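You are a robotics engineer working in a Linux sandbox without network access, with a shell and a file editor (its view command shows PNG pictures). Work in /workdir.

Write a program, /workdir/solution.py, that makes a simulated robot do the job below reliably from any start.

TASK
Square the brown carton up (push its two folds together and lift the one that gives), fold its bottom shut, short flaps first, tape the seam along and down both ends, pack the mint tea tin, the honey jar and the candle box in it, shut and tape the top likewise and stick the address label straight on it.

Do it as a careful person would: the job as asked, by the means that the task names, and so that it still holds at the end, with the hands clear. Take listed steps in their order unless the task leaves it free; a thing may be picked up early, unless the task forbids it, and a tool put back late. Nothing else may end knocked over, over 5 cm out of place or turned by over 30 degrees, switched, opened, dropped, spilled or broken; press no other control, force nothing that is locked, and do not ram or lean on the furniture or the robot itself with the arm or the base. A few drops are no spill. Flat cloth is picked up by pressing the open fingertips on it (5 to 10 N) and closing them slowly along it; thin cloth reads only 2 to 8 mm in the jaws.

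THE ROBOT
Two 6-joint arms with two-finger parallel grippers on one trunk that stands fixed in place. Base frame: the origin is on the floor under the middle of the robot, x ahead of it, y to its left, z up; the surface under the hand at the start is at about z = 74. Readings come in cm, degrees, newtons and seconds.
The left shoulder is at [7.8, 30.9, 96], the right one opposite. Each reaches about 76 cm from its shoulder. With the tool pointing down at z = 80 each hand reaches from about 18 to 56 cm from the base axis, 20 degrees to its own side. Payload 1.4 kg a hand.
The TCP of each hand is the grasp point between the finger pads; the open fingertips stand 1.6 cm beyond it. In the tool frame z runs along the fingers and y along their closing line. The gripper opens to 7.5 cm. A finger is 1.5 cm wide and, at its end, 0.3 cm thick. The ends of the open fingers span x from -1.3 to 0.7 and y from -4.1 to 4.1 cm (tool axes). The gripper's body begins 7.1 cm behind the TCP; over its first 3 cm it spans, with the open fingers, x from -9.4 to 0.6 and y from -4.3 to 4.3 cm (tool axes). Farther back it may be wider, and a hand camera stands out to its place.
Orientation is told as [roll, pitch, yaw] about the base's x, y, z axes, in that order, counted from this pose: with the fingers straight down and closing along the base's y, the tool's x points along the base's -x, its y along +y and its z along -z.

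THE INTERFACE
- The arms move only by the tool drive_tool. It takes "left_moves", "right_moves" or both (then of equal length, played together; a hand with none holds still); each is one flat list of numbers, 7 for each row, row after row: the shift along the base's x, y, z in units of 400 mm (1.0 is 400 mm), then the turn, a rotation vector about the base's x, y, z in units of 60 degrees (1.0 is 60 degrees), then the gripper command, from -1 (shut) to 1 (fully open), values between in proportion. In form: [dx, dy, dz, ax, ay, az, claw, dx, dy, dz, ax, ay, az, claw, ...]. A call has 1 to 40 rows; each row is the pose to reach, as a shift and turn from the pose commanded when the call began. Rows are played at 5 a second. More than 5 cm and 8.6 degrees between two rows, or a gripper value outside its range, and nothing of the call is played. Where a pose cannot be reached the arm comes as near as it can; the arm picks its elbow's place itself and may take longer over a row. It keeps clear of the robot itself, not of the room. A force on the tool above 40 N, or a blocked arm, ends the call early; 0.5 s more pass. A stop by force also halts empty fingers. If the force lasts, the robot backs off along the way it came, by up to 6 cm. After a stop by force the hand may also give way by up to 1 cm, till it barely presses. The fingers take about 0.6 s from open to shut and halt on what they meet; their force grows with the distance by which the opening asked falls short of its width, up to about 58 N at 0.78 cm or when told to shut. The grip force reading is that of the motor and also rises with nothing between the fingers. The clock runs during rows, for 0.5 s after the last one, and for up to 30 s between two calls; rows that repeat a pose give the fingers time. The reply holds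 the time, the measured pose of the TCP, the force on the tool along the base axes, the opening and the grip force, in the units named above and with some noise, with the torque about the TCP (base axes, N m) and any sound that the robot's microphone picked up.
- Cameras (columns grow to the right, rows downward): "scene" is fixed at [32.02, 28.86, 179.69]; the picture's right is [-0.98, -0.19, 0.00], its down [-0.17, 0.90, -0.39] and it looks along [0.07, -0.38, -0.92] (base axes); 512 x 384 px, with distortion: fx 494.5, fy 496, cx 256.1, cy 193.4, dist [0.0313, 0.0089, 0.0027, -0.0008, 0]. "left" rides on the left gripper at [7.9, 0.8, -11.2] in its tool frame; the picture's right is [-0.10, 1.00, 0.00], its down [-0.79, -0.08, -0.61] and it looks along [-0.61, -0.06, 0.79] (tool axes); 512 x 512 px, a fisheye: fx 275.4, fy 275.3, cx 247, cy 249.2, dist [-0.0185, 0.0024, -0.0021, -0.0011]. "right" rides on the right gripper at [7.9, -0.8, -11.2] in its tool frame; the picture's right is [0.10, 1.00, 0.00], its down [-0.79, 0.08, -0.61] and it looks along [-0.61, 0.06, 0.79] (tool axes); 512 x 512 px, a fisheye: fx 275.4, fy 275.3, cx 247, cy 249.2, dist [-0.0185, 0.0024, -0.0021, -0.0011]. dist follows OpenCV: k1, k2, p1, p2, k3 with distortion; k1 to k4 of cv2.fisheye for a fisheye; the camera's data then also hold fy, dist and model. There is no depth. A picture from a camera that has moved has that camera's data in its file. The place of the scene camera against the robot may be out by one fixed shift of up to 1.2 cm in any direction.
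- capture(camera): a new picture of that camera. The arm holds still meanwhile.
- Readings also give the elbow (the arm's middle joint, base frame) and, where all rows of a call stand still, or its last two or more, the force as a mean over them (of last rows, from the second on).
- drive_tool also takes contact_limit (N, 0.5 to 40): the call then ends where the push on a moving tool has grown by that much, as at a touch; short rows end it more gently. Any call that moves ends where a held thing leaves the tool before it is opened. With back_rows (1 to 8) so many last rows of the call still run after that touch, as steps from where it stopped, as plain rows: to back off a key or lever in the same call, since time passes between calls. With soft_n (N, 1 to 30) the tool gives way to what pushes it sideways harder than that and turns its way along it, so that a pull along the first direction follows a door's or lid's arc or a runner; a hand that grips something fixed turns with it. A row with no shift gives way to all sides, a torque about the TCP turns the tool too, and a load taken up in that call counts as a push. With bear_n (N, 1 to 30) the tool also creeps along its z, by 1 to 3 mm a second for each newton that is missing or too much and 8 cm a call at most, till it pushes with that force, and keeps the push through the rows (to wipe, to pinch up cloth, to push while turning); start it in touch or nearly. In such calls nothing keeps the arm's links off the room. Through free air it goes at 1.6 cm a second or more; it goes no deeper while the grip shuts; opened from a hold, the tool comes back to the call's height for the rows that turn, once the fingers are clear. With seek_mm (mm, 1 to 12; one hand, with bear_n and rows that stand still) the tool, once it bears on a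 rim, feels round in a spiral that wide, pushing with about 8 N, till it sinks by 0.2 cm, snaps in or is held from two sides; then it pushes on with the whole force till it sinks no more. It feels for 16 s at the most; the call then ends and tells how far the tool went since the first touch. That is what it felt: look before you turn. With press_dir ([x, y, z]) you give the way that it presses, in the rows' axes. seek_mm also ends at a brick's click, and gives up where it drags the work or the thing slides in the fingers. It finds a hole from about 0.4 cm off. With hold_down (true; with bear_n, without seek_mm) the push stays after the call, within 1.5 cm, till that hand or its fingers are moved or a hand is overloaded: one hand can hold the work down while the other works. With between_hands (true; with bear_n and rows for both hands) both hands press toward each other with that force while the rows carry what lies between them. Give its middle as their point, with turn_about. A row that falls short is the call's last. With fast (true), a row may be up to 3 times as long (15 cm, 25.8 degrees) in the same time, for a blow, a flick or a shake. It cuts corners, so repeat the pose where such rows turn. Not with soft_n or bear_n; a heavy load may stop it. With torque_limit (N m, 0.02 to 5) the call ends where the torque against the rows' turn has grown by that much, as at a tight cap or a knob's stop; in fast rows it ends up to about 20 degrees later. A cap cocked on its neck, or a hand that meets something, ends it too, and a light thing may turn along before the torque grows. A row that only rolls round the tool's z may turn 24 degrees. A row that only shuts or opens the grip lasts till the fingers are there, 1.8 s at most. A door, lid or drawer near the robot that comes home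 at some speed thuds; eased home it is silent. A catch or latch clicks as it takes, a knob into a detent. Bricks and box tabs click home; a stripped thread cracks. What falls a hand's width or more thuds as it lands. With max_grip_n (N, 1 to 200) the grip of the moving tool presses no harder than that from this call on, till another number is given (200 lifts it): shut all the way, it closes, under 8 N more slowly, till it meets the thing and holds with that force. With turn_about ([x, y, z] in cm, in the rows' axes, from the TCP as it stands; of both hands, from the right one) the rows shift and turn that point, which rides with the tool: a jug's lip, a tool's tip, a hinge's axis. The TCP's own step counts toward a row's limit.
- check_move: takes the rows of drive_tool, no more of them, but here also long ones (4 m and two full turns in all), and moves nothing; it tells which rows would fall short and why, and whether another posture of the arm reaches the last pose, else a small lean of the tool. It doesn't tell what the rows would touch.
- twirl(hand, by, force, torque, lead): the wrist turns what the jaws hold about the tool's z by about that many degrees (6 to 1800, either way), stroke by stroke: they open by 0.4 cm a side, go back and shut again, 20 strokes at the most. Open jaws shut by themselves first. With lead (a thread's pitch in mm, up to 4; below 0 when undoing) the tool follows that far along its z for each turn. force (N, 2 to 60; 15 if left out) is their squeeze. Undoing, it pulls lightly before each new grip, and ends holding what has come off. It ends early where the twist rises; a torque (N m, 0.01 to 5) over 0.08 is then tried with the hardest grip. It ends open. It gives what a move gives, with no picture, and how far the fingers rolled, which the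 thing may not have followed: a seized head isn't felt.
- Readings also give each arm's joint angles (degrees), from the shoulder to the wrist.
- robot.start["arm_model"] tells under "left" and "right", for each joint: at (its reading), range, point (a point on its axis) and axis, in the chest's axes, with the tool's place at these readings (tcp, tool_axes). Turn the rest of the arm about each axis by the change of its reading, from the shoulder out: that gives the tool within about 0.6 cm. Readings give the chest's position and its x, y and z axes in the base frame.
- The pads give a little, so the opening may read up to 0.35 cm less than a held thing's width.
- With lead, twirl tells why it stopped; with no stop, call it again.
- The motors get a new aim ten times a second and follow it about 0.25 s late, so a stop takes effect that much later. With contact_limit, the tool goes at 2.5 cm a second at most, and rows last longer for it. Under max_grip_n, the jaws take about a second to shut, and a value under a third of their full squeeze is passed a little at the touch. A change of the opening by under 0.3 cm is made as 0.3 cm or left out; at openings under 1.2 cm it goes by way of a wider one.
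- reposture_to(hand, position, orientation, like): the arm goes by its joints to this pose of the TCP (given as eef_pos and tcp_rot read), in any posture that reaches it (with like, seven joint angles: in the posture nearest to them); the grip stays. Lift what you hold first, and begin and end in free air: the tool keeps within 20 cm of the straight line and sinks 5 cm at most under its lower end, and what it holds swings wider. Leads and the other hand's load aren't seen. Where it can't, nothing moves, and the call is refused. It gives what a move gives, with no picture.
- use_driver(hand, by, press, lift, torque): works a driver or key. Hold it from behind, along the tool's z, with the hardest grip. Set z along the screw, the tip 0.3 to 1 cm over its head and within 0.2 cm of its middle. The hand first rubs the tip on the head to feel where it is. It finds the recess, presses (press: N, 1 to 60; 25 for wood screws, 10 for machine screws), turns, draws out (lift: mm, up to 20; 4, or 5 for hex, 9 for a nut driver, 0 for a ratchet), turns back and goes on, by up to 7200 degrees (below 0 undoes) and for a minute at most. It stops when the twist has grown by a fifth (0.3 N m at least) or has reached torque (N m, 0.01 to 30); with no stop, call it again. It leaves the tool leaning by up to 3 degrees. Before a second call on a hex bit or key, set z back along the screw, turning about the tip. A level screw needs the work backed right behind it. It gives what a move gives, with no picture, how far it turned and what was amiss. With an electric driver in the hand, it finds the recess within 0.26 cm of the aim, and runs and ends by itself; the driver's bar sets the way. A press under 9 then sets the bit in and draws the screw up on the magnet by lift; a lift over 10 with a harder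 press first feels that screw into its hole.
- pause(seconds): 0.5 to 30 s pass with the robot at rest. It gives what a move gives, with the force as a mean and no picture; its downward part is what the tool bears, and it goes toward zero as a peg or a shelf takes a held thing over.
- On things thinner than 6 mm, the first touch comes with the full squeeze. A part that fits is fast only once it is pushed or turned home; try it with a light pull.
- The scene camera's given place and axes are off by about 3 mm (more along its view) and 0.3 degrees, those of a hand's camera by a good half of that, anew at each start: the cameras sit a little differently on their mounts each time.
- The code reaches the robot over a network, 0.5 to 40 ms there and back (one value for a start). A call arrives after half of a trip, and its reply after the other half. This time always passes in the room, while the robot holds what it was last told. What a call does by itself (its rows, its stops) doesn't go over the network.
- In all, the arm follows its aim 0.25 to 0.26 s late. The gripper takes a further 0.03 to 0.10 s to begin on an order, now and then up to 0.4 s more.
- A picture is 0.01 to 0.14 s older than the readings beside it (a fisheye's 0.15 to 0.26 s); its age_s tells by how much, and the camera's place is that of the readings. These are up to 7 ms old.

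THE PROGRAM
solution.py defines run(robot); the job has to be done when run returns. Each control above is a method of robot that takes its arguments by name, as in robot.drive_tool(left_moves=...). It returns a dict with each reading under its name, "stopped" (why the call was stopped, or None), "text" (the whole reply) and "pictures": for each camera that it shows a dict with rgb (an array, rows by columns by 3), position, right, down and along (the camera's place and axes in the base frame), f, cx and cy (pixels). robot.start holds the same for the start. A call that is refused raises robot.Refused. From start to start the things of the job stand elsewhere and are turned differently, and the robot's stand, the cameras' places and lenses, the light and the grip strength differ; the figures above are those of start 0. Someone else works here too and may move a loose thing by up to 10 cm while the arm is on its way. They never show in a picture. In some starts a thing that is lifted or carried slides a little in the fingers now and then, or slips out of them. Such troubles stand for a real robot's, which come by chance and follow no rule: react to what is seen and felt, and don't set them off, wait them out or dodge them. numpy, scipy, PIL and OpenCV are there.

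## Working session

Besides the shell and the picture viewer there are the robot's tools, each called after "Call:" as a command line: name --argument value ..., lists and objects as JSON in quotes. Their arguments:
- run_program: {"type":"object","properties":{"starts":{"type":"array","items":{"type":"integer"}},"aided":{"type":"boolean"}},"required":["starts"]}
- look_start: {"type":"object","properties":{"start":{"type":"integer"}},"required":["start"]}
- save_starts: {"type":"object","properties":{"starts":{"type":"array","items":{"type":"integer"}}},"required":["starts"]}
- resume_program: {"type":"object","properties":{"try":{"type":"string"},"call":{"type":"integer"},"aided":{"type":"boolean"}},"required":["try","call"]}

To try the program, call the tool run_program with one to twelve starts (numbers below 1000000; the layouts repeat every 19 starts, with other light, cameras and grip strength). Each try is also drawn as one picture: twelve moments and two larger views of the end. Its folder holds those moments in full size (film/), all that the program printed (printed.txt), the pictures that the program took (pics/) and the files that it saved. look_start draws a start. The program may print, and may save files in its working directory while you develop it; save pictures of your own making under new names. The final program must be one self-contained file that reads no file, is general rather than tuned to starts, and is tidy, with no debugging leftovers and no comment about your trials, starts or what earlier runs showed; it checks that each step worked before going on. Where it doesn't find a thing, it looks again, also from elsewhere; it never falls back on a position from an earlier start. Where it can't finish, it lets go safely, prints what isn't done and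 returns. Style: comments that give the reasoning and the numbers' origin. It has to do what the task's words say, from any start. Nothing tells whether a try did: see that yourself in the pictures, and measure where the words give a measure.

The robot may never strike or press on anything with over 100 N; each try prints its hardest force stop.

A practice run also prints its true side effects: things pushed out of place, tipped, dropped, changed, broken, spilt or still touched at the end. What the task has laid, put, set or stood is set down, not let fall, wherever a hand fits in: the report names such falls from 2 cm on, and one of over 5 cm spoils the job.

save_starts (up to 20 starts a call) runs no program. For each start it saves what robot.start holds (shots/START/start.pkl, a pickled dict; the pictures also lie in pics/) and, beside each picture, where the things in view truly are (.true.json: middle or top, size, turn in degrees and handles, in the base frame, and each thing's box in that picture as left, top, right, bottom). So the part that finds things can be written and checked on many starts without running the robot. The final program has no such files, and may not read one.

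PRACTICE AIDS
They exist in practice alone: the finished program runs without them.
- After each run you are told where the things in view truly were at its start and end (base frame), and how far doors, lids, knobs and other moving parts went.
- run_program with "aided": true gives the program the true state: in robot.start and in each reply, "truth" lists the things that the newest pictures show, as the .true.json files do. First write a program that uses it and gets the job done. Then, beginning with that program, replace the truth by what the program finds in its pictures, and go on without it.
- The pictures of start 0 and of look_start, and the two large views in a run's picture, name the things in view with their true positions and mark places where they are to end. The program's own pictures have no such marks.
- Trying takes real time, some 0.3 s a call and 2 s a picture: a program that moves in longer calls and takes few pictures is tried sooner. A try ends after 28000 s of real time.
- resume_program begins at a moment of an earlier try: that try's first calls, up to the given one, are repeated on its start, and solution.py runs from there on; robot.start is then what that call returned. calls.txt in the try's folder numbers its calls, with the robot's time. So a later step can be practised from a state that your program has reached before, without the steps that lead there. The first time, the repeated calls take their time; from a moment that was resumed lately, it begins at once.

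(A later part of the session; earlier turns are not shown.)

```bash
cd /workdir; cat p/k_tape.py; cat p/h_gun.py
```

```text
# ---------------------------------------------------------------- taping

# The roller's way over the carton, in its frame: u, w, the handle's angle to the direction of travel along the seam,
# and the force along u and w. The roller's radius is 1.2 cm. Tape pays out while the handle leads; leant far back
# over the tape, the gun cuts it about 2 cm behind the roller. So it has to be moving up when it first touches.
STROKE_START = vec((15, -2.8, 125, 0, 0), (12.9, -2.0, 125, 0, 0), (12.4, -1.0, 125, -3, 0), (12.4, 0.5, 124, -4.5, 0),
                   (12.4, 4.5, 120, -4.5, 0), (12.2, 6.6, 112, 0, 0), (10.8, 7.2, 105, 0, 0), (9.5, 6.3, 100, 0, -3), (8, 6.3, 100, -0.7, -5),
                   (2, 6.3, 100, -0.7, -5))
STROKE_SEAM = vec((-4, 6.3, 85, -0.7, -5), (-9, 6.3, 68, -0.7, -5), (-10.5, 6.5, 60, -0.7, 0), (-12.5, 7.2, 48, -0.7, 0), (-14.3, 6.8, 38, -0.7, 0),
                  (-14.3, 4, 38, 0, 0))
STROKE_END = vec((-12.4, 3.6, 38, 2, 0), (-12.4, 3, 38, 4, -0.7), (-12.4, -1.3, 38, 4, -0.7), (-12.4, -1.3, 44, 4, 0), (-12.4, -1.3, 56, 4, 0))
STROKE_AWAY = vec((-15.5, -0.5, 56, 0, 0), (-16.5, 9, 65, 0, 0))


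def gun_pose(carton, u, w, lean):
    R = carton.R @ ry(lean) @ rx(90)
    return carton.at(u, 0, w) + R @ (HANDLE - ROLLER), R @ WORK_GRIP


def work_place(bench, carton, wish, give, room):
    """A place where the carton can be folded and taped: the stroke takes nearly all the range of the right wrist."""
    gone = [good.name for good in GOODS if carton.under]
    arm, space = bench.right, Space(BODY + boxes_of(bench.others('carton', GUN.name, *gone)))
    held, arm.held = arm.held, np.c_[(GUN_BALLS[:, :3] - HANDLE) @ WORK_GRIP, GUN_BALLS[:, 3]]

    def awkward(places):
        cartons = replace(carton, x=places[:, 0], y=places[:, 1], yaw=places[:, 2])
        total = norm((places - wish) / give) ** 2
        for u, w, lean, _, _ in (STROKE_START[0], STROKE_START[4], STROKE_SEAM[4], STROKE_END[2], STROKE_END[4], STROKE_AWAY[0]):
            total = posture_cost(arm, *gun_pose(cartons, u, w, lean), HANDLE_WIDTH, space, total, room=2.5, keep=150)
        return total - norm((places - wish) / give) ** 2

    place = bench.best_place(carton, wish, give, np.vstack([balls(rectangle(0, 0, 0, LENGTH, WIDTH, 4)[:, 0], 3), room]), awkward)
    arm.held = held
    return place


def tape_seam(bench):
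    """Tapes up the right end, along the seam and down the left end, while the left hand holds flaps and carton."""
    rig, left, right = bench.rig, bench.left, bench.right
    park(rig, left, bench.space())
    take_gun(bench, WORK_GRIP)
    carton = bench.look(bench.carton, left, aim=True)
    shut = replace(carton, near=90, far=90)
    top = HEIGHT / 2 + BOARD

    def roll(points):
        rows = []
        for u, w, lean, along, up in points:
            p, R = gun_pose(carton, u, w, lean)
            force = carton.R @ vec(along, 0, up)
            rows.append((p, R, np.r_[force, np.cross(carton.at(u, 0, w) - p, force)]))
        rig.move(right, *rows)
        p, R = right.pose; print('  roller', fmt((p + R @ ((ROLLER - HANDLE) @ WORK_GRIP) - carton.at()) @ carton.R), 'want', points[-1], rig.heard)  # DEV

    def beside_gun(points):
        space = bench.space('carton').plus(work=shut.boxes())
        for u, w, lean, _, _ in points:
            space = space.beside(right, right.solve(*gun_pose(carton, u, w, lean))[0], HANDLE_WIDTH)
        return space

    def press(pose, push):
        rig.move(left, *[(*raised(pose, up), -Z * push * (1 - up / 7)) for up in np.linspace(4, 0, 9)], hold=2)

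    # The open left hand presses both long flaps down, until enough tape lies on them.
    u, turn, lean, flip = grid((-7, -6, -5), range(-20, 21, 5), range(0, 61, 4), (0, 180)).T
    hold = best_pose(left, carton.at(0, 0, top) + u[:, None] * carton.R[:, 0], carton.R @ rz(turn) @ ry(-lean) @ rz(flip) @ DOWN, 6,
                     beside_gun(STROKE_START[[4, -1]]), (turn / 10) ** 2 + (lean / 30) ** 2, above=6.5)
    travel(rig, left, raised(hold, 6.5), bench.space(), gap=6)
    rig.settle(left)
    press(hold, 13)
    bench.note(shut)
    travel(rig, right, gun_pose(carton, *STROKE_START[0, :3]), bench.space())
    rig.settle(right)
    rig.heard = ''
    roll(STROKE_START)
    left.trim = np.zeros(6)
    rig.move(left, raised(hold, 3))
    if not carton.under:
        # The empty carton is so light that the tape would drag it along, so the left hand holds it down beside the seam.
        u, way, lean, turn = grid((-7, -4, -1), range(-90, 10, 10), range(20, 66, 7), range(0, 360, 20)).T
        brace = best_pose(left, carton.at(0, 5.3, top) + u[:, None] * carton.R[:, 0], carton.R @ rz(way) @ ry(-lean) @ rz(turn) @ DOWN, 0,
                          beside_gun([STROKE_START[-1], *STROKE_SEAM[[0, 1, 3, 4]], *STROKE_END[[2, 4]]]), (u / 6) ** 2 + (lean / 40) ** 2, above=4)
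        travel(rig, left, raised(brace, 4), bench.space(), gap=0)
        rig.settle(left)
        press(brace, 14)
    else:
        park(rig, left, bench.space())
    roll(STROKE_SEAM)
    rig.heard = ''
    roll(STROKE_END)
    roll(STROKE_AWAY)
    if not carton.under:
        left.trim = np.zeros(6)
        rig.move(left, raised(brace, 3))
        park(rig, left, bench.space())
    set_down(bench, right)
    check_tape(bench)


def check_tape(bench):
    """Looks at the carton from both ends. The tape is of a deeper orange than the card beside it."""
    carton, top = bench.carton, HEIGHT / 2 + BOARD
    cameras = [bench.view(arm, carton.at(-8 * arm.side, 0, 3), bench.space(), Z - 1.2 * arm.side * carton.R[:, 0], 30) for arm in bench.rig.arms]
    views = [View(camera, bench.rig) for camera in cameras + [bench.rig.capture('scene')]]
    carton = bench.note(locate(views, carton, 4, 12, bench.others('carton'))[0])
    end = LENGTH / 2 + BOARD / 2
    parts = {'right end': grid([end], np.arange(4, -4, -0.5)), 'seam': grid(np.arange(-10, 11), [top]), 'left end': grid([-end], np.arange(4, -4, -0.5))}
    for name, spots in parts.items():
        points = np.array([[carton.at(u, v, w) for v in (-5, -1, 1, 5)] for u, w in spots])
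        seen = np.array([view.sees(points.reshape(-1, 3), carton.boxes()).reshape(-1, 4).min(1) for view in views])
        deeper = np.array([view.read(view.tint, view.camera.project(points))[..., 2] @ (-0.5, 0.5, 0.5, -0.5) for view in views])
        print('  TAPE', name, ' '.join('%d' % v for v in 100 * (deeper * seen).sum(0) / (seen.sum(0) + 0.01)), seen.mean(1))  # DEV
# ---------------------------------------------------------------- carrying things

def pick_up(bench, arm, name, grip, gaps, squeeze, filling, load):
    """Lifts a thing. grip(thing): the tool's pose in its frame. gaps: of the open jaws and with the thing between them.

    filling: balls that fill it. load: its weight and its centre of mass. Both are in its frame.
    """
    rig, plan = bench.rig, []

    def hover(thing):
        plan[:] = g, G = grip(thing)
        return {arm: (thing.at(*g) + 7.5 * Z, thing.R @ G)}

    thing = bench.approach(name, hover, gap=gaps[0])
    g, G = plan
    rig.move(arm, (thing.at(*g) + 3 * Z, thing.R @ G), step=1.5)
    rig.settle(arm)
    rig.shift(arm, -3 * Z, step=0.8, hold=1)
    rig.jaws(arm, 0, max_grip_n=squeeze)
    if abs(arm.gap - gaps[1]) > 0.4:
        raise Trouble(f'the fingers missed the {name}')
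    arm.cargo = bench.things.pop(name), g, G
    arm.held, arm.load = np.c_[(filling[:, :3] - g) @ G, filling[:, 3]], (load[0], (load[1] - g) @ G)
    rig.shift(arm, 6 * Z, step=1.5)


def set_down(bench, arm, place=None):
    """Sets what the hand carries on the table: at this place, or where it came from."""
    rig, (thing, g, G) = bench.rig, arm.cargo
    place = place or thing
    travel(rig, arm, (place.at(*g) + 4 * Z, place.R @ G), bench.space())
    rig.settle(arm)
    rig.shift(arm, -4 * Z, step=0.8, hold=1)
    arm.let_go()
    bench.note(place)
    rig.jaws(arm, max(6, arm.gap + 1.5))
    rig.shift(arm, 8 * Z, step=2, hold=2)
    return bench.look(place, arm)


def withdraw(bench):
    """Ends whatever the hands were at: they put back what they carry, let go of the carton and go to their sides."""
    rig = bench.rig
    for arm in rig.arms:
        arm.trim = np.zeros(6)
        if arm.cargo and arm.gap < 1:
            # It has slipped out, and will be looked for under the hand.
            (thing, g, G), (p, R) = arm.cargo, arm.pose
            x, y, _ = p - R @ G.T @ g
            bench.note(replace(thing, x=x, y=y, yaw=thing.yaw + rotvec(R @ G.T @ thing.R.T)[2]))
            arm.let_go()
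        elif not arm.cargo and arm.grip == 0 and arm.gap > 0.15:
            rig.jaws(arm, max(3.5, arm.gap + 1.5))
    for arm in rig.arms * 2:
        with suppress(Stopped):       # if one arm is in the other's way, that one gets free at its second turn
            back_off(rig, arm, bench.space(), 4)
    for arm in sorted(rig.arms, key=lambda arm: bool(arm.cargo)):
        if arm.cargo:
            set_down(bench, arm)
        park(rig, arm, bench.space().plus(boxes_of(bench.doubts)))


# ---------------------------------------------------------------- the tape gun

# In the gun's frame: where its handle is gripped, its roller, and its centre of mass (from the torque that it causes).
HANDLE, ROLLER, GUN_MASS, GUN_WEIGHT = vec(-5.5, -1.7, 2.5), vec(14, -4.9, 2.9), vec(3, 0.3, 2.6), 4.2
HANDLE_WIDTH = 2.17
GUN_BALLS = np.vstack([balls(ring(3.65, 1.05, 2.9, 2.8, 8)[:, 0], 2.7), balls(grid([-14, -11, -8], [-1.65], [2.9]), 1.6),
                       balls(grid([10], [-2], [1.6, 4.2]), 1.5), balls(grid([14], [-4.9], [1.4, 4.4]), 1.2)])
# Only with the hand's camera toward the roller does the wrist have the range for a whole seam. As the gun lies at first,
# the wrist cannot turn that far, so it is first laid aside at another angle with the plain grip.
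PLAIN_GRIP, WORK_GRIP = ry(-18) @ DOWN, ry(-18) @ rz(180) @ DOWN


def take_gun(bench, grip):
    pick_up(bench, bench.right, GUN.name, lambda _: (HANDLE, grip), (6, HANDLE_WIDTH), 200, GUN_BALLS, (GUN_WEIGHT, GUN_MASS))


def lay_gun_aside(bench, flat):
    """Lays the gun out of the way of the flat carton's next place, and so that it can be taken up for work."""
    arm, gun = bench.right, bench.things[GUN.name]
    room = np.vstack([GUN_BALLS + (0, 0, 0, 2), GUN_BALLS * (1, 1, 0, 0)])

    def awkward(places):
        guns = replace(gun, x=places[:, 0], y=places[:, 1], yaw=places[:, 2])
        margins = [arm.solve(guns.at(*HANDLE) + up * Z, guns.R @ grip)[1] for grip in (PLAIN_GRIP, WORK_GRIP) for up in (0, 8)]
        near = box_distance(guns.placed(GUN_BALLS[:, :3]), flat.boxes()[:4]) - GUN_BALLS[:, 3]
        return 3 * strain(np.min(margins, 0)) + 2 * np.maximum(8 - near.min(1), 0) ** 2

    place = bench.best_place(gun, (gun.x, min(gun.y, -58), gun.yaw + 15), (5, 5, 20), room, awkward)
    take_gun(bench, PLAIN_GRIP)
    set_down(bench, arm, place)
```

```bash
cd /workdir; cat p/b_robot.py; cat p/g_bench.py; cat p/z_dev.py
```

```text
# ---------------------------------------------------------------- arms

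# The joints are springs. These stiffnesses (N m/rad) and the friction in Arm.lead are fitted to the difference
# between commanded and measured joint angles; the gears' give (degrees per N m) and play to the cameras' places.
STIFFNESS = vec(80, 80, 80, 10, 10, 10)
GIVE = vec(0, 0.045, 0.08, 0.53, 0.9, 0)
PLAY = vec(0.14, 0.04, 0, 0.04, 0.08, 0.17)
TRIM_LIMIT = vec(4, 4, 4, 12, 12, 8)      # degrees of extra lead, about 12 N at the fingertips
NO_FORCE = np.zeros(3)


class Arm:
    """One arm. Joint angles are always those that it reports; poses are where the tool truly is."""

    def __init__(self, name, reply):
        self.name, self.side = name, 1 if name == 'left' else -1
        self.offsets, self.shift = np.zeros(6), np.zeros(3)       # of the joints' zeros and of the whole arm
        self.eye_shift, self.eye_turn = np.zeros(3), np.eye(3)    # of the camera on its mount
        self.let_go()
        self.read(reply)
        self.rest()
        self.grip = self.gap

    def let_go(self):
        self.cargo = None                 # what it carries, as it last stood, and the tool's pose in that thing's frame
        self.held = np.zeros((0, 4))      # balls (x, y, z, radius) that fill what it carries, in the tool frame
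        self.load = (0, np.zeros(3))      # that thing's weight and centre of mass

    def read(self, reply):
        angles = Rotation.from_euler('xyz', reply[self.name + '_tcp_rot'], degrees=True)
        self.reading = vec(*reply[self.name + '_eef_pos']), angles.as_matrix() @ DOWN
        # Both are rounded, so their mean is finer than either. The third of the seven joints never moves.
        self.q = (inverse(self.side, *self.reading) + np.delete(reply[self.name + '_joint angles'], 2)) / 2
        self.gap = reply[self.name + '_finger_gap']

    def rest(self):
        """Takes the place where the arm stands as its aim, as the robot does after a stop."""
        self.command, self.aim = self.reading, self.q.copy()
        self.heading, self.trim = np.zeros(6), np.zeros(6)

    def true(self, q):
        return q + self.offsets + GIVE * weight_torques(q + self.offsets)

    def pose_at(self, q):
        p, R = forward(self.side, self.true(q))
        return p + self.shift, R

    @property
    def pose(self):
        return self.pose_at(self.q)

    @property
    def goal(self):
        return self.pose_at(self.aim)

    @property
    def tip(self):
        p, R = self.pose
        return p + R @ TIP

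    @property
    def lag(self):
        """How far the fingertips stand from their aim: the surest sign of contact on these soft arms."""
        p, R = self.goal
        return self.tip - p - R @ TIP

    def margin(self, q):
        """Degrees to the nearest joint limit, which binds the true and the reported angle, or to a stretched elbow."""
        low, high = q + np.minimum(self.offsets, 0), q + np.maximum(self.offsets, 0)
        return np.minimum(np.minimum(low - Q_MIN, Q_MAX - high).min(-1) - 1.5, low[..., 2] - 34)

    def solve(self, p, R):
        q = inverse(self.side, p - self.shift, R)
        q = q - GIVE * weight_torques(q) - self.offsets
        return q, self.margin(q)

    def lead(self, q, heading, push):
        """How far the command must lie beyond q for the arm to get there and push with this force (and torque)."""
        p, R, joints, axes = chain(self.side, q + self.offsets)

        def torques(point, force):
            return vec(*[np.cross(point - joint, force) @ axis for joint, axis in zip(joints, axes)]) / 100

        wanted = torques(p, push[:3]) + torques(p + R @ self.load[1], Z * self.load[0])
        if len(push) == 6:
            wanted += np.array(axes) @ push[3:] / 100
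        # Friction grows with the weight that a joint bears.
        borne = weight_torques(q + self.offsets)
        friction = vec(0.3, 0.25, 0.3, 0.5, 0.58, 0.55) + vec(0, 0.11, 0.11, 0.4, 1.2, 0) * abs(borne)
        return np.degrees(wanted / STIFFNESS) + heading * friction + vec(0, 0, -0.2, 0, 0, 0) + self.trim


class Rig:
    """The robot's controls in terms of true poses and of forces."""

    def __init__(self, robot):
        self.robot = robot
        self.left, self.right = self.arms = Arm('left', robot.start), Arm('right', robot.start)
        self.scene_shift, self.scene_turn = np.zeros(3), np.eye(3)
        self.heard = ''

    def other(self, arm):
        return self.right if arm is self.left else self.left

    def capture(self, name):
        return Camera(name, self.robot.capture(camera=name)['pictures'][name], self)

    def play(self, rows, **options):
        """Runs {arm: [(joint angles, force), ...]}, all lists equally long."""
        commands = {}
        for arm, own in rows.items():
            before, heading, commands[arm] = arm.aim, arm.heading, []
            for q, push in own:
                # Friction turns round as soon as a joint has gone a tenth of a degree the other way.
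                heading = np.clip(heading + (q - before) / 0.1, -1, 1)
                ahead = np.clip(q + arm.lead(q, heading, push), Q_MIN + 0.3, Q_MAX - 0.3)
                commands[arm].append((forward(arm.side, ahead), q, heading))
                before = q
        # The lead may stretch a row beyond the 5 cm and 8.6 degrees that are allowed.
        sequence, last = [], {arm: arm.command for arm in rows}
        for row in zip(*commands.values()):
            row = dict(zip(rows, row))
            count = max(steps_between(last[arm], row[arm][0], 4.9, 8.4) for arm in rows)
            parts = {arm: between(last[arm], row[arm][0], count) for arm in rows}
            sequence += [{arm: (parts[arm][i], *row[arm][1:]) for arm in rows} for i in range(count)]
            last = {arm: row[arm][0] for arm in rows}
        for i in range(0, len(sequence), 40):
            self.drive(sequence[i:i + 40], options)

    def drive(self, part, options):
        moves = {}
        for arm in part[0]:
            p0, R0 = arm.command
            poses = [row[arm][0] for row in part]
            moves[arm.name + '_moves'] = [float(v) for p, R in poses
                                          for v in (*(p - p0) / 40, *rotvec(R @ R0.T) / 60, arm.grip / 3.75 - 1)]
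        try:
            reply = self.robot.drive_tool(**moves, **options)
        except self.robot.Refused as refusal:
            raise Stopped(str(refusal))
        for arm in self.arms:
            arm.read(reply)
        lines = reply['text'].split('\n')
        self.heard += ' '.join(line for line in lines if line.startswith('heard'))
        why = reply['stopped'] or ' '.join(line for line in lines if 'out of reach' in line or 'would meet' in line)
        for arm in part[0]:
            arm.command, arm.aim, arm.heading = part[-1][arm]
            if why:
                arm.rest()
        if why:
            raise Stopped(why)

    def follow(self, paths, step=1.0, hold=0, steer=(), **options):
        """Takes each arm in {arm: [(position, rotation[, force]), ...]} through its poses, in straight lines.

        Arms in steer make up for their lag every third row, and so overcome a resistance that isn't known.
        """
        rows, last = {arm: [] for arm in paths}, {arm: arm.goal for arm in paths}
        for poses in zip(*paths.values()):
            count = max(steps_between(last[arm], pose, step, min(3 * step + 1.5, 7)) for arm, pose in zip(paths, poses))
            for arm, pose in zip(paths, poses):
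                for p, R in between(last[arm], pose, count):
                    q, margin = arm.solve(p, R)
                    if margin < -1:
                        raise Trouble(f'the {arm.name} arm cannot reach {p.round()}')
                    rows[arm].append((q, pose[2] if len(pose) > 2 else NO_FORCE))
                last[arm] = pose
        rows = {arm: own + own[-1:] * hold for arm, own in rows.items()}
        total = len(next(iter(rows.values())))
        chunk = 3 if steer else total
        for i in range(0, total, chunk):
            self.play({arm: own[i:i + chunk] for arm, own in rows.items()}, **options)
            for arm in steer:
                if norm(arm.lag) > 3:
                    raise Trouble(f'the {arm.name} hand is held up')
                arm.trim = np.clip(arm.trim + 0.8 * (arm.aim - arm.q), -TRIM_LIMIT, TRIM_LIMIT)

    def move(self, arm, *poses, **options):
        self.follow({arm: poses}, **options)

    def shift(self, arm, by, **options):
        p, R = arm.goal
        self.move(arm, (p + by, R), **options)

    def settle(self, arm):
        """Works off the few millimetres by which an arm comes to rest beside its aim."""
        for _ in range(3):
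            if norm(arm.lag) < 0.15:
                break
            arm.trim = np.clip(arm.trim + 0.8 * (arm.aim - arm.q), -TRIM_LIMIT, TRIM_LIMIT)
            self.move(arm, arm.goal, hold=1)

    def jaws(self, arm, gap, **options):
        arm.grip = float(np.clip(gap, 0, 7.5))
        self.move(arm, arm.goal, hold=6 if gap == 0 else 3, **options)


# ---------------------------------------------------------------- cameras

# What the shut gripper covers of its own camera's picture, and the fisheye's image circle.
GRIPPER_OUTLINE = np.array([(245, 200), (272, 243), (316, 298), (330, 335), (388, 338), (388, 422), (338, 457), (338, 512),
                            (156, 512), (156, 457), (104, 422), (104, 338), (162, 335), (176, 295), (218, 243)])
HAND_MASK = cv2.fillPoly(cv2.circle(np.zeros((512, 512), np.uint8), (247, 249), 292, 255, -1), [GRIPPER_OUTLINE], 0)


class Camera:
    """One picture with the lens and the place that it was taken from."""

    def __init__(self, name, data, rig):
        self.name, self.rgb = name, data['rgb']
        self.focal, self.centre = vec(data['f'], data.get('fy', data['f'])), vec(data['cx'], data['cy'])
        self.lens, self.fisheye = vec(*data.get('dist', [0] * 5)), data.get('model') == 'fisheye'
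        u, _, vt = np.linalg.svd(np.column_stack([data['right'], data['down'], data['along']]))
        self.given = vec(*data['position']), u @ vt
        self.postures = {arm.name: (arm.q - PLAY * arm.heading, arm.gap) for arm in rig.arms}
        self.mask = HAND_MASK if self.fisheye else np.full(self.rgb.shape[:2], 255, np.uint8)
        for arm in rig.arms:
            if arm.name == name:
                p, R = arm.reading
                self.given = (self.given[0] - p) @ R, R.T @ self.given[1]
        self.place(rig)

    def place(self, rig):
        """Sets the camera's true pose from the rig's calibration."""
        if self.name == 'scene':
            self.p, self.R = self.given[0] + rig.scene_shift, rig.scene_turn @ self.given[1]
        else:
            arm = getattr(rig, self.name)
            p, R = arm.pose_at(self.postures[self.name][0])
            self.p, self.R = p + R @ (self.given[0] + arm.eye_shift), R @ arm.eye_turn @ self.given[1]

    def distort(self, x, y):
        k = self.lens
        r2 = x * x + y * y
        gain = 1 + r2 * (k[0] + r2 * (k[1] + r2 * k[4]))
        return np.stack([x * gain + 2 * k[2] * x * y + k[3] * (r2 + 2 * x * x), y * gain + k[2] * (r2 + 2 * y * y) + 2 * k[3] * x * y], -1)

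    def stretch(self, angle):
        k, a2 = self.lens, angle * angle
        return 1 + a2 * (k[0] + a2 * (k[1] + a2 * (k[2] + a2 * k[3])))

    def project(self, points):
        c = (points - self.p) @ self.R
        if self.fisheye:
            r = np.hypot(c[..., 0], c[..., 1]) + 1e-9
            angle = np.minimum(np.arctan2(r, c[..., 2]), 1.4)
            return c[..., :2] * (angle * self.stretch(angle) / r)[..., None] * self.focal + self.centre
        depth = np.maximum(c[..., 2], 1)
        return self.distort(np.clip(c[..., 0] / depth, -2, 2), np.clip(c[..., 1] / depth, -2, 2)) * self.focal + self.centre

    def rays(self, pixels):
        """Unit vectors toward these pixels, in the camera's axes."""
        seen = (pixels - self.centre) / self.focal
        if self.fisheye:
            r = angle = norm(seen) + 1e-9
            for _ in range(6):
                angle = r / self.stretch(angle)
            return np.c_[seen * (np.sin(angle) / r)[:, None], np.cos(angle)]
        ideal = seen
        for _ in range(6):
            ideal = ideal + seen - self.distort(*ideal.T)
        return unit(np.c_[ideal, np.ones(len(ideal))])
# ---------------------------------------------------------------- the bench: what is known about the table

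class Bench:
    """The robot with what it has seen of the table."""

    def __init__(self, rig):
        self.rig, self.left, self.right = rig, rig.left, rig.right
        self.things = {}         # by name, all that stands on the table
        self.doubts = []         # how else the carton may stand, while a step is under way
        self.failures = 0        # of the step that is under way
        self.views = []          # the latest look
        self.bare = None         # for each square cm, the distance to the table's edge or to something unknown

    @property
    def carton(self):
        return self.things['carton']

    def note(self, thing):
        self.things[thing.name] = thing
        return thing

    def others(self, *names):
        return [thing for thing in self.things.values() if thing.name not in names]

    def space(self, *without):
        return Space(BODY + [TABLE_TOP] + boxes_of(self.others(*without)))

    def bare_at(self, points):
        x, y = np.clip(np.round(points[..., :2] - (10, -90)).astype(int), 0, (69, 139)).T
        return self.bare[x, y].T

    def view(self, arm, target, space, way=None, distance=36.0):
        """A hand camera's picture of the target, if possible from this direction."""
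        rig = self.rig
        space = space.beside(rig.other(arm))
        blockers = link_boxes(-arm.side, rig.other(arm).q, 0) + BODY

        def poses(x):
            sight = rz(x[:, 0]) @ ry(90 + x[:, 1])
            # The fingers cover the picture's lower half; what lies 12 degrees off the tool's axis is in the clear.
            R = sight @ rz(x[:, 2]) @ ry(12)
            eye = target - sight[..., 2] * x[:, 3:]
            return eye - R @ (EYE * (1, arm.side, 1)), R, eye

        def cost(x):
            p, R, eye = poses(x)
            q = arm.solve(p, R)[0]
            wish = ((x[:, 3] - distance) / 6) ** 2 + (norm(q - arm.aim) / 120) ** 2
            wish += 12 * (1 - unit(eye - target) @ (Z if way is None else unit(way)))
            line = target + np.linspace(0.2, 1, 6)[:, None, None] * (eye - target)
            return posture_cost(arm, p, R, arm.grip, space, wish + 5 * (box_distance(line, blockers).min(0) < 4), room=4, keep=120)

        x, least = search(cost, (-180, 25, -180, 0.7 * distance), (180, 90, 180, 1.4 * distance), 2500, 3)
        if least > 200:
            raise Trouble(f'the {arm.name} camera cannot be brought to bear')
        p, R, _ = poses(x[None])
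        travel(rig, arm, (p[0], R[0]), space, hold=3)
        return rig.capture(arm.name)

    def look(self, model, *arms, aim=False, least=0.25, **more):
        """Finds a thing that should be where the model has it, but may have been moved by a hand's breadth.

        The first pictures are taken from where the arms stand, unless aim is set. more: other fields to fit.
        """
        doubts, others = [guess for guess in self.doubts if guess.name == model.name], self.others(model.name)
        for way, turn in ((Z + 0.5 * Y, 30), (Z - 0.5 * X, 60), (Z + 0.5 * X, 90)):
            space = self.space(model.name).plus(boxes_of([model, *doubts]))
            cameras = [self.view(arm, model.at(), space, way * (1, arm.side, 1)) if aim else self.rig.capture(arm.name) for arm in arms]
            self.views = [View(camera, self.rig) for camera in cameras + [self.rig.capture('scene')]]
            found, score = locate(self.views, model, 0, 8, others, **more)
            fits = [locate(self.views, model, 12, turn, others, **more)]
            fits += [locate(self.views, guess, 12, turn, others, skew=min(guess.skew / 4, 12)) for guess in doubts]
            moved, better = max(fits, key=lambda fit: fit[1])
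            if better > score + 0.05:
                found, score = moved, better
            report(self, model, found, score, fits)  # DEV
            if score > least:
                self.doubts = [] if doubts else self.doubts
                return self.note(found)
            aim = True
        raise Trouble(f'the {model.name} is not to be seen')

    def settle_doubt(self, **more):
        """Looks whether the carton has come to stand as was hoped, or is still as it was."""
        hoped, self.doubts = self.doubts[0], [self.carton]
        self.note(hoped)
        return self.look(hoped, *self.rig.arms, aim=True, **more)

    def approach(self, name, poses, gap, **more):
        """Brings the hands to poses(thing), {arm: pose}, and sees from there where the thing is now."""
        for _ in range(4):
            thing = self.things[name]
            planned = poses(thing)
            for arm, pose in planned.items():
                travel(self.rig, arm, pose, self.space(), gap, hold=3)
            seen = self.look(thing, *planned, **more)
            there = all(norm(arm.goal[0] - pose[0]) < 0.1 for arm, pose in planned.items())
            if there and norm(seen.at() - thing.at()) < 1.5 and abs(seen.yaw - thing.yaw) < 9:
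                return seen
        raise Trouble(f'the {name} does not stay where it is')

    def best_place(self, thing, wish, give, room, extra=lambda places: 0):
        """The thing at the place (x, y, yaw) that comes nearest to the wish and leaves it room.

        give: by how much each may miss the wish at a cost of 1. room: balls, in the thing's frame and with their height
        above the table, that have to be free; those on the table also have to lie on its bare top.
        """
        boxes = BODY + boxes_of(self.others(thing.name))

        def cost(places):
            points = point_of(*places.T[:2], TABLE)[:, None] + room[:, :3] @ rz(-places[:, 2])
            lack = np.maximum(room[:, 3] - box_distance(points, boxes), 0).max(1)
            off = np.maximum(1 - self.bare_at(points[:, room[:, 2] == 0]) / 2, 0).mean(1)
            return norm((places - wish) / give) ** 2 + 9 * lack ** 2 + 40 * off + extra(places)

        (x, y, yaw), least = search(cost, vec(*wish) - 4 * vec(*give), vec(*wish) + 4 * vec(*give), 1500, 4)
        print('  place', thing.name, fmt((x, y, yaw)), 'cost %.1f' % least)  # DEV
        return replace(thing, x=x, y=y, yaw=yaw)

    def survey_pictures(self):
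        """Pictures from above of each arm's side of the table."""
        cameras = []
        for arm, targets in ((self.left, ((36, 16), (42, -8))), (self.right, ((40, -26), (38, -54)))):
            cameras += [self.view(arm, vec(*target, TABLE + 3), UNSEEN, distance=42) for target in targets]
            park(self.rig, arm, UNSEEN)
        return cameras

    def find_all(self, cameras):
        """Finds everything, in the parts of the table that the arms can work in. The last four cameras look from above."""
        rig, views = self.rig, [View(camera, self.rig) for camera in cameras]

        def find(model, where, far, turn, least=0.3, **more):
            guess = replace(model, **dict(zip(('x', 'y', 'yaw'), where)))
            region = guess.at() + grid([-1, 0, 1], [-1, 0, 1], [0]) * far * 0.7
            # Each part of the region is searched in the views that show it best.
            quality = np.array([view.sees(region, []) * unit(view.camera.p - region)[:, 2] / norm(view.camera.p - region) for view in views])
            found = locate([views[i] for i in np.unique(np.argsort(-quality, 0)[:2])], guess, far, turn, self.others(model.name), **more)[0]
            found, score = locate(views, found, 0, min(turn, 10), self.others(model.name), **more)
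            if score < least:
                raise Trouble(f'the {model.name} is not to be seen')
            return self.note(found)

        # Matching pictures with one another leaves the height of the whole open by a centimetre or two; the label settles it.
        label = find(LABEL, (50, 14, 0), 24, 50, z=2)
        drop = Z * (label.z - TABLE)
        rig.scene_shift, rig.left.shift, rig.right.shift = rig.scene_shift - drop, rig.left.shift - drop, rig.right.shift - drop
        for camera in cameras:
            camera.place(rig)
        self.note(replace(label, z=TABLE))
        find(LEAFLET, (60, -17, 0), 20, 20)
        find(GUN, (40, -54, 0), 22, 50)
        find(Carton(0, 0, 0, FLAT, lying=1), (38, -24, -95), 20, 40, least=0.2)
        candles, tin = find(CANDLES, (36, 16, 0), 26, 90), find(TIN, (36, 16, 0), 26, 45)
        middle, row = (candles.at() + tin.at()) / 2, candles.at() - tin.at()
        jar = find(JAR, (*middle[:2], 0), 12, 0, least=0.25)
        # The tray's rim hardly shows against the table, but the goods stand in a row along its middle.
        find(TRAY, (jar.x, jar.y, math.degrees(math.atan2(row[1], row[0]))), 0, 5, least=0)
        self.map_table(views)

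    def map_table(self, views):
        """Bare table is what looks like wood from some side, or lies under a known thing."""
        cells = grid(range(10, 80), range(-90, 50), [TABLE]).reshape(70, 140, 3)
        wood = np.sort([view.tint_match(cells, 0)[0] for view in views], 0)[-2] > 0.55
        known = box_distance(cells + Z, boxes_of(self.others('carton'))) < 2.5
        bare = cv2.morphologyEx(np.uint8((wood | known) & (cells[..., 0] > 16)), cv2.MORPH_CLOSE, np.ones((3, 3)))
        self.bare = cv2.distanceTransform(np.pad(bare, 1), cv2.DIST_L2, 3)[1:-1, 1:-1]
# ---------------------------------------------------------------- DEV ONLY
import pickle, sys, time, contextlib, traceback, os
np.set_printoptions(precision=1, suppress=True, linewidth=200)
class Dev:
    n = 0; truth = {}; fresh = {}; pics = []; calls = 0
def note_truth(reply):
    Dev.fresh = {t['name'].replace('brown carton ', ''): t for t in reply.get('truth', [])}; Dev.truth.update(Dev.fresh)
def fmt(v, d=1): return ' '.join(f'{x:.{d}f}' for x in v)
def flaps_text():
    T = Dev.fresh; sh = lambda k: ''.join(w[0].upper() if w == 'back' else w[0] for w in k.split()[:2])
    out = [f"{sh(k)}={t['now']:.0f}" for k, t in sorted(T.items(), key=lambda k: k[0].split()[1:]) if 'now' in t and 'flap' in k and abs(t['now']) > 1.5 and not ('bottom' in k and abs(t['now'] - 90) < 0.5)]
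    for k in ('left wall', 'right wall', 'back wall'):
        if k in T: out.append('th=%.0f' % (T[k]['now'] if k[0] != 'b' else 180 - T[k]['now'])); break
    if 'brown carton' in T: t = T['brown carton']; out.append(f"{fmt(t['centre'])} y{t['yaw']:.0f} t{t['tilt']}")
    return ' '.join(out)
class Spy:
    def __init__(s, robot): s.r = robot; s.start = robot.start; s.Refused = robot.Refused; note_truth(robot.start)
    def __getattr__(s, k):
        def call(**kw):
            r = getattr(s.r, k)(**kw); Dev.n += 1; note_truth(r); Dev.reply = r; return r
        return call
_drive, _capture = Rig.drive, Rig.capture
def drive(self, part, options):
    try: _drive(self, part, options)
    finally:
        extra = [l for l in Dev.reply['text'].split('\n') if not l.startswith(('clock', 'left_', 'right_', 'chest', 'left joints', 'right joints'))]
        print(f'[{Dev.n}]', ' | '.join(f"{a.name[0]} {fmt(a.goal[0] + a.goal[1] @ TIP)} e {fmt(a.lag)} F {fmt(Dev.reply[a.name + '_force'], 0)}" + (f' gap {a.gap}' if abs(a.gap - a.grip) > 0.15 else '') for a in part[0]), '|', flaps_text(), *(['!!', Dev.reply['stopped'], *extra] if extra or Dev.reply['stopped'] else []))
def capture(self, name):
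    c = _capture(self, name); c.truth = dict(Dev.truth); c.fresh = set(Dev.fresh); c.n = Dev.n; Dev.pics.append(c); return c
Rig.drive, Rig.capture = drive, capture
class Pickler(pickle.Pickler):
    def persistent_id(s, o):
        if isinstance(o, Spy): return 'robot'
        if isinstance(o, type) and o.__name__ in globals() and globals()[o.__name__] is o and o.__module__ == __name__: return 'class:' + o.__name__
def save(obj, path):
    with open(path, 'wb') as f: Pickler(f).dump(obj)
def load(path, robot=None):
    with open(path, 'rb') as f:
        u = pickle.Unpickler(f); u.persistent_load = lambda k: robot if k == 'robot' else globals()[k[6:]]; return u.load()
TRUE = {'mint tea tin': ('mint tea tin', 0, 90), 'honey jar': ('honey jar', 0, 1e-3), 'candle box': ('candle box', 0, 180), 'tray': ('gift tray', 0, 180), 'label': ('address label', 90, 360), 'tape gun': ('red tape gun', 0, 360)}
def true_carton(T):
    for a, b in (('left wall', 'right wall'), ('brown carton', 'back wall')):
        if a in T and b in T and 'brown carton' in T: return (vec(*T[a]['centre']) + T[b]['centre']) / 2, T['brown carton']['yaw']
def error_of(t, T):
    if t.name == 'carton':
        c = true_carton(T)
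        if c: return vec(*(t.at() - c[0]), wrap(t.yaw - c[1], 180))
    elif t.name in TRUE and TRUE[t.name][0] in T:
        k, dy, period = TRUE[t.name]; return vec(t.x - T[k]['centre'][0], t.y - T[k]['centre'][1], 0, wrap(t.yaw - T[k]['yaw'] - dy, period))
def report(bench, model, found, score, fits):
    e = error_of(found, Dev.truth); g = getattr(bench, 'gauge', 0)
    print('  LOOK', found.name, fmt((found.x, found.y, found.yaw)), ('skew %.0f' % found.skew if found.name == 'carton' else ''), 'moved', fmt((found.x - model.x, found.y - model.y, found.yaw - model.yaw)), 'score %.2f' % score, *['(%.2f)' % f[1] for f in fits[1:]], 'err', '?' if e is None else fmt(e - g))
    for c in Dev.pics[-len(bench.views):]: c.found = found
def mark(bench, name):
    views, bench.views = bench.views, []; save((bench, Dev.n, Dev.truth), f'state_{name}.pkl'); bench.views = views
    print('MARK', name, 'call', Dev.n, 'cpu %.0f' % time.process_time(), 'clock', Dev.reply.get('clock') if isinstance(Dev.reply, dict) else '')
def dev_survey(robot):
    rig = Rig(robot); cameras = calibration_views(rig); fit_rig(rig, cameras); bench = Bench(rig)
    bench.find_all(cameras + bench.survey_pictures())
    E = {k: error_of(t, Dev.truth) for k, t in bench.things.items()}; E = {k: e for k, e in E.items() if e is not None}
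    bench.gauge = np.median(list(E.values()), 0) * (1, 1, 0, 0) if E else 0
    print('gauge', bench.gauge, *[f'| {k[:3]} {fmt(e - bench.gauge)}' for k, e in E.items()])
    return bench
def run(robot):
    t = time.time()
    with open('out.txt', 'w', buffering=1) as f, contextlib.redirect_stdout(f):
        try: dev_main(Spy(robot))
        except Exception: traceback.print_exc(file=f); sys.stderr.write('EXC\n')
    for c in Dev.pics: c.rgb = c.mask = None
    save(Dev.pics, 'pics.pkl'); print('wall', round(time.time() - t), 'cpu', round(time.process_time()))
```

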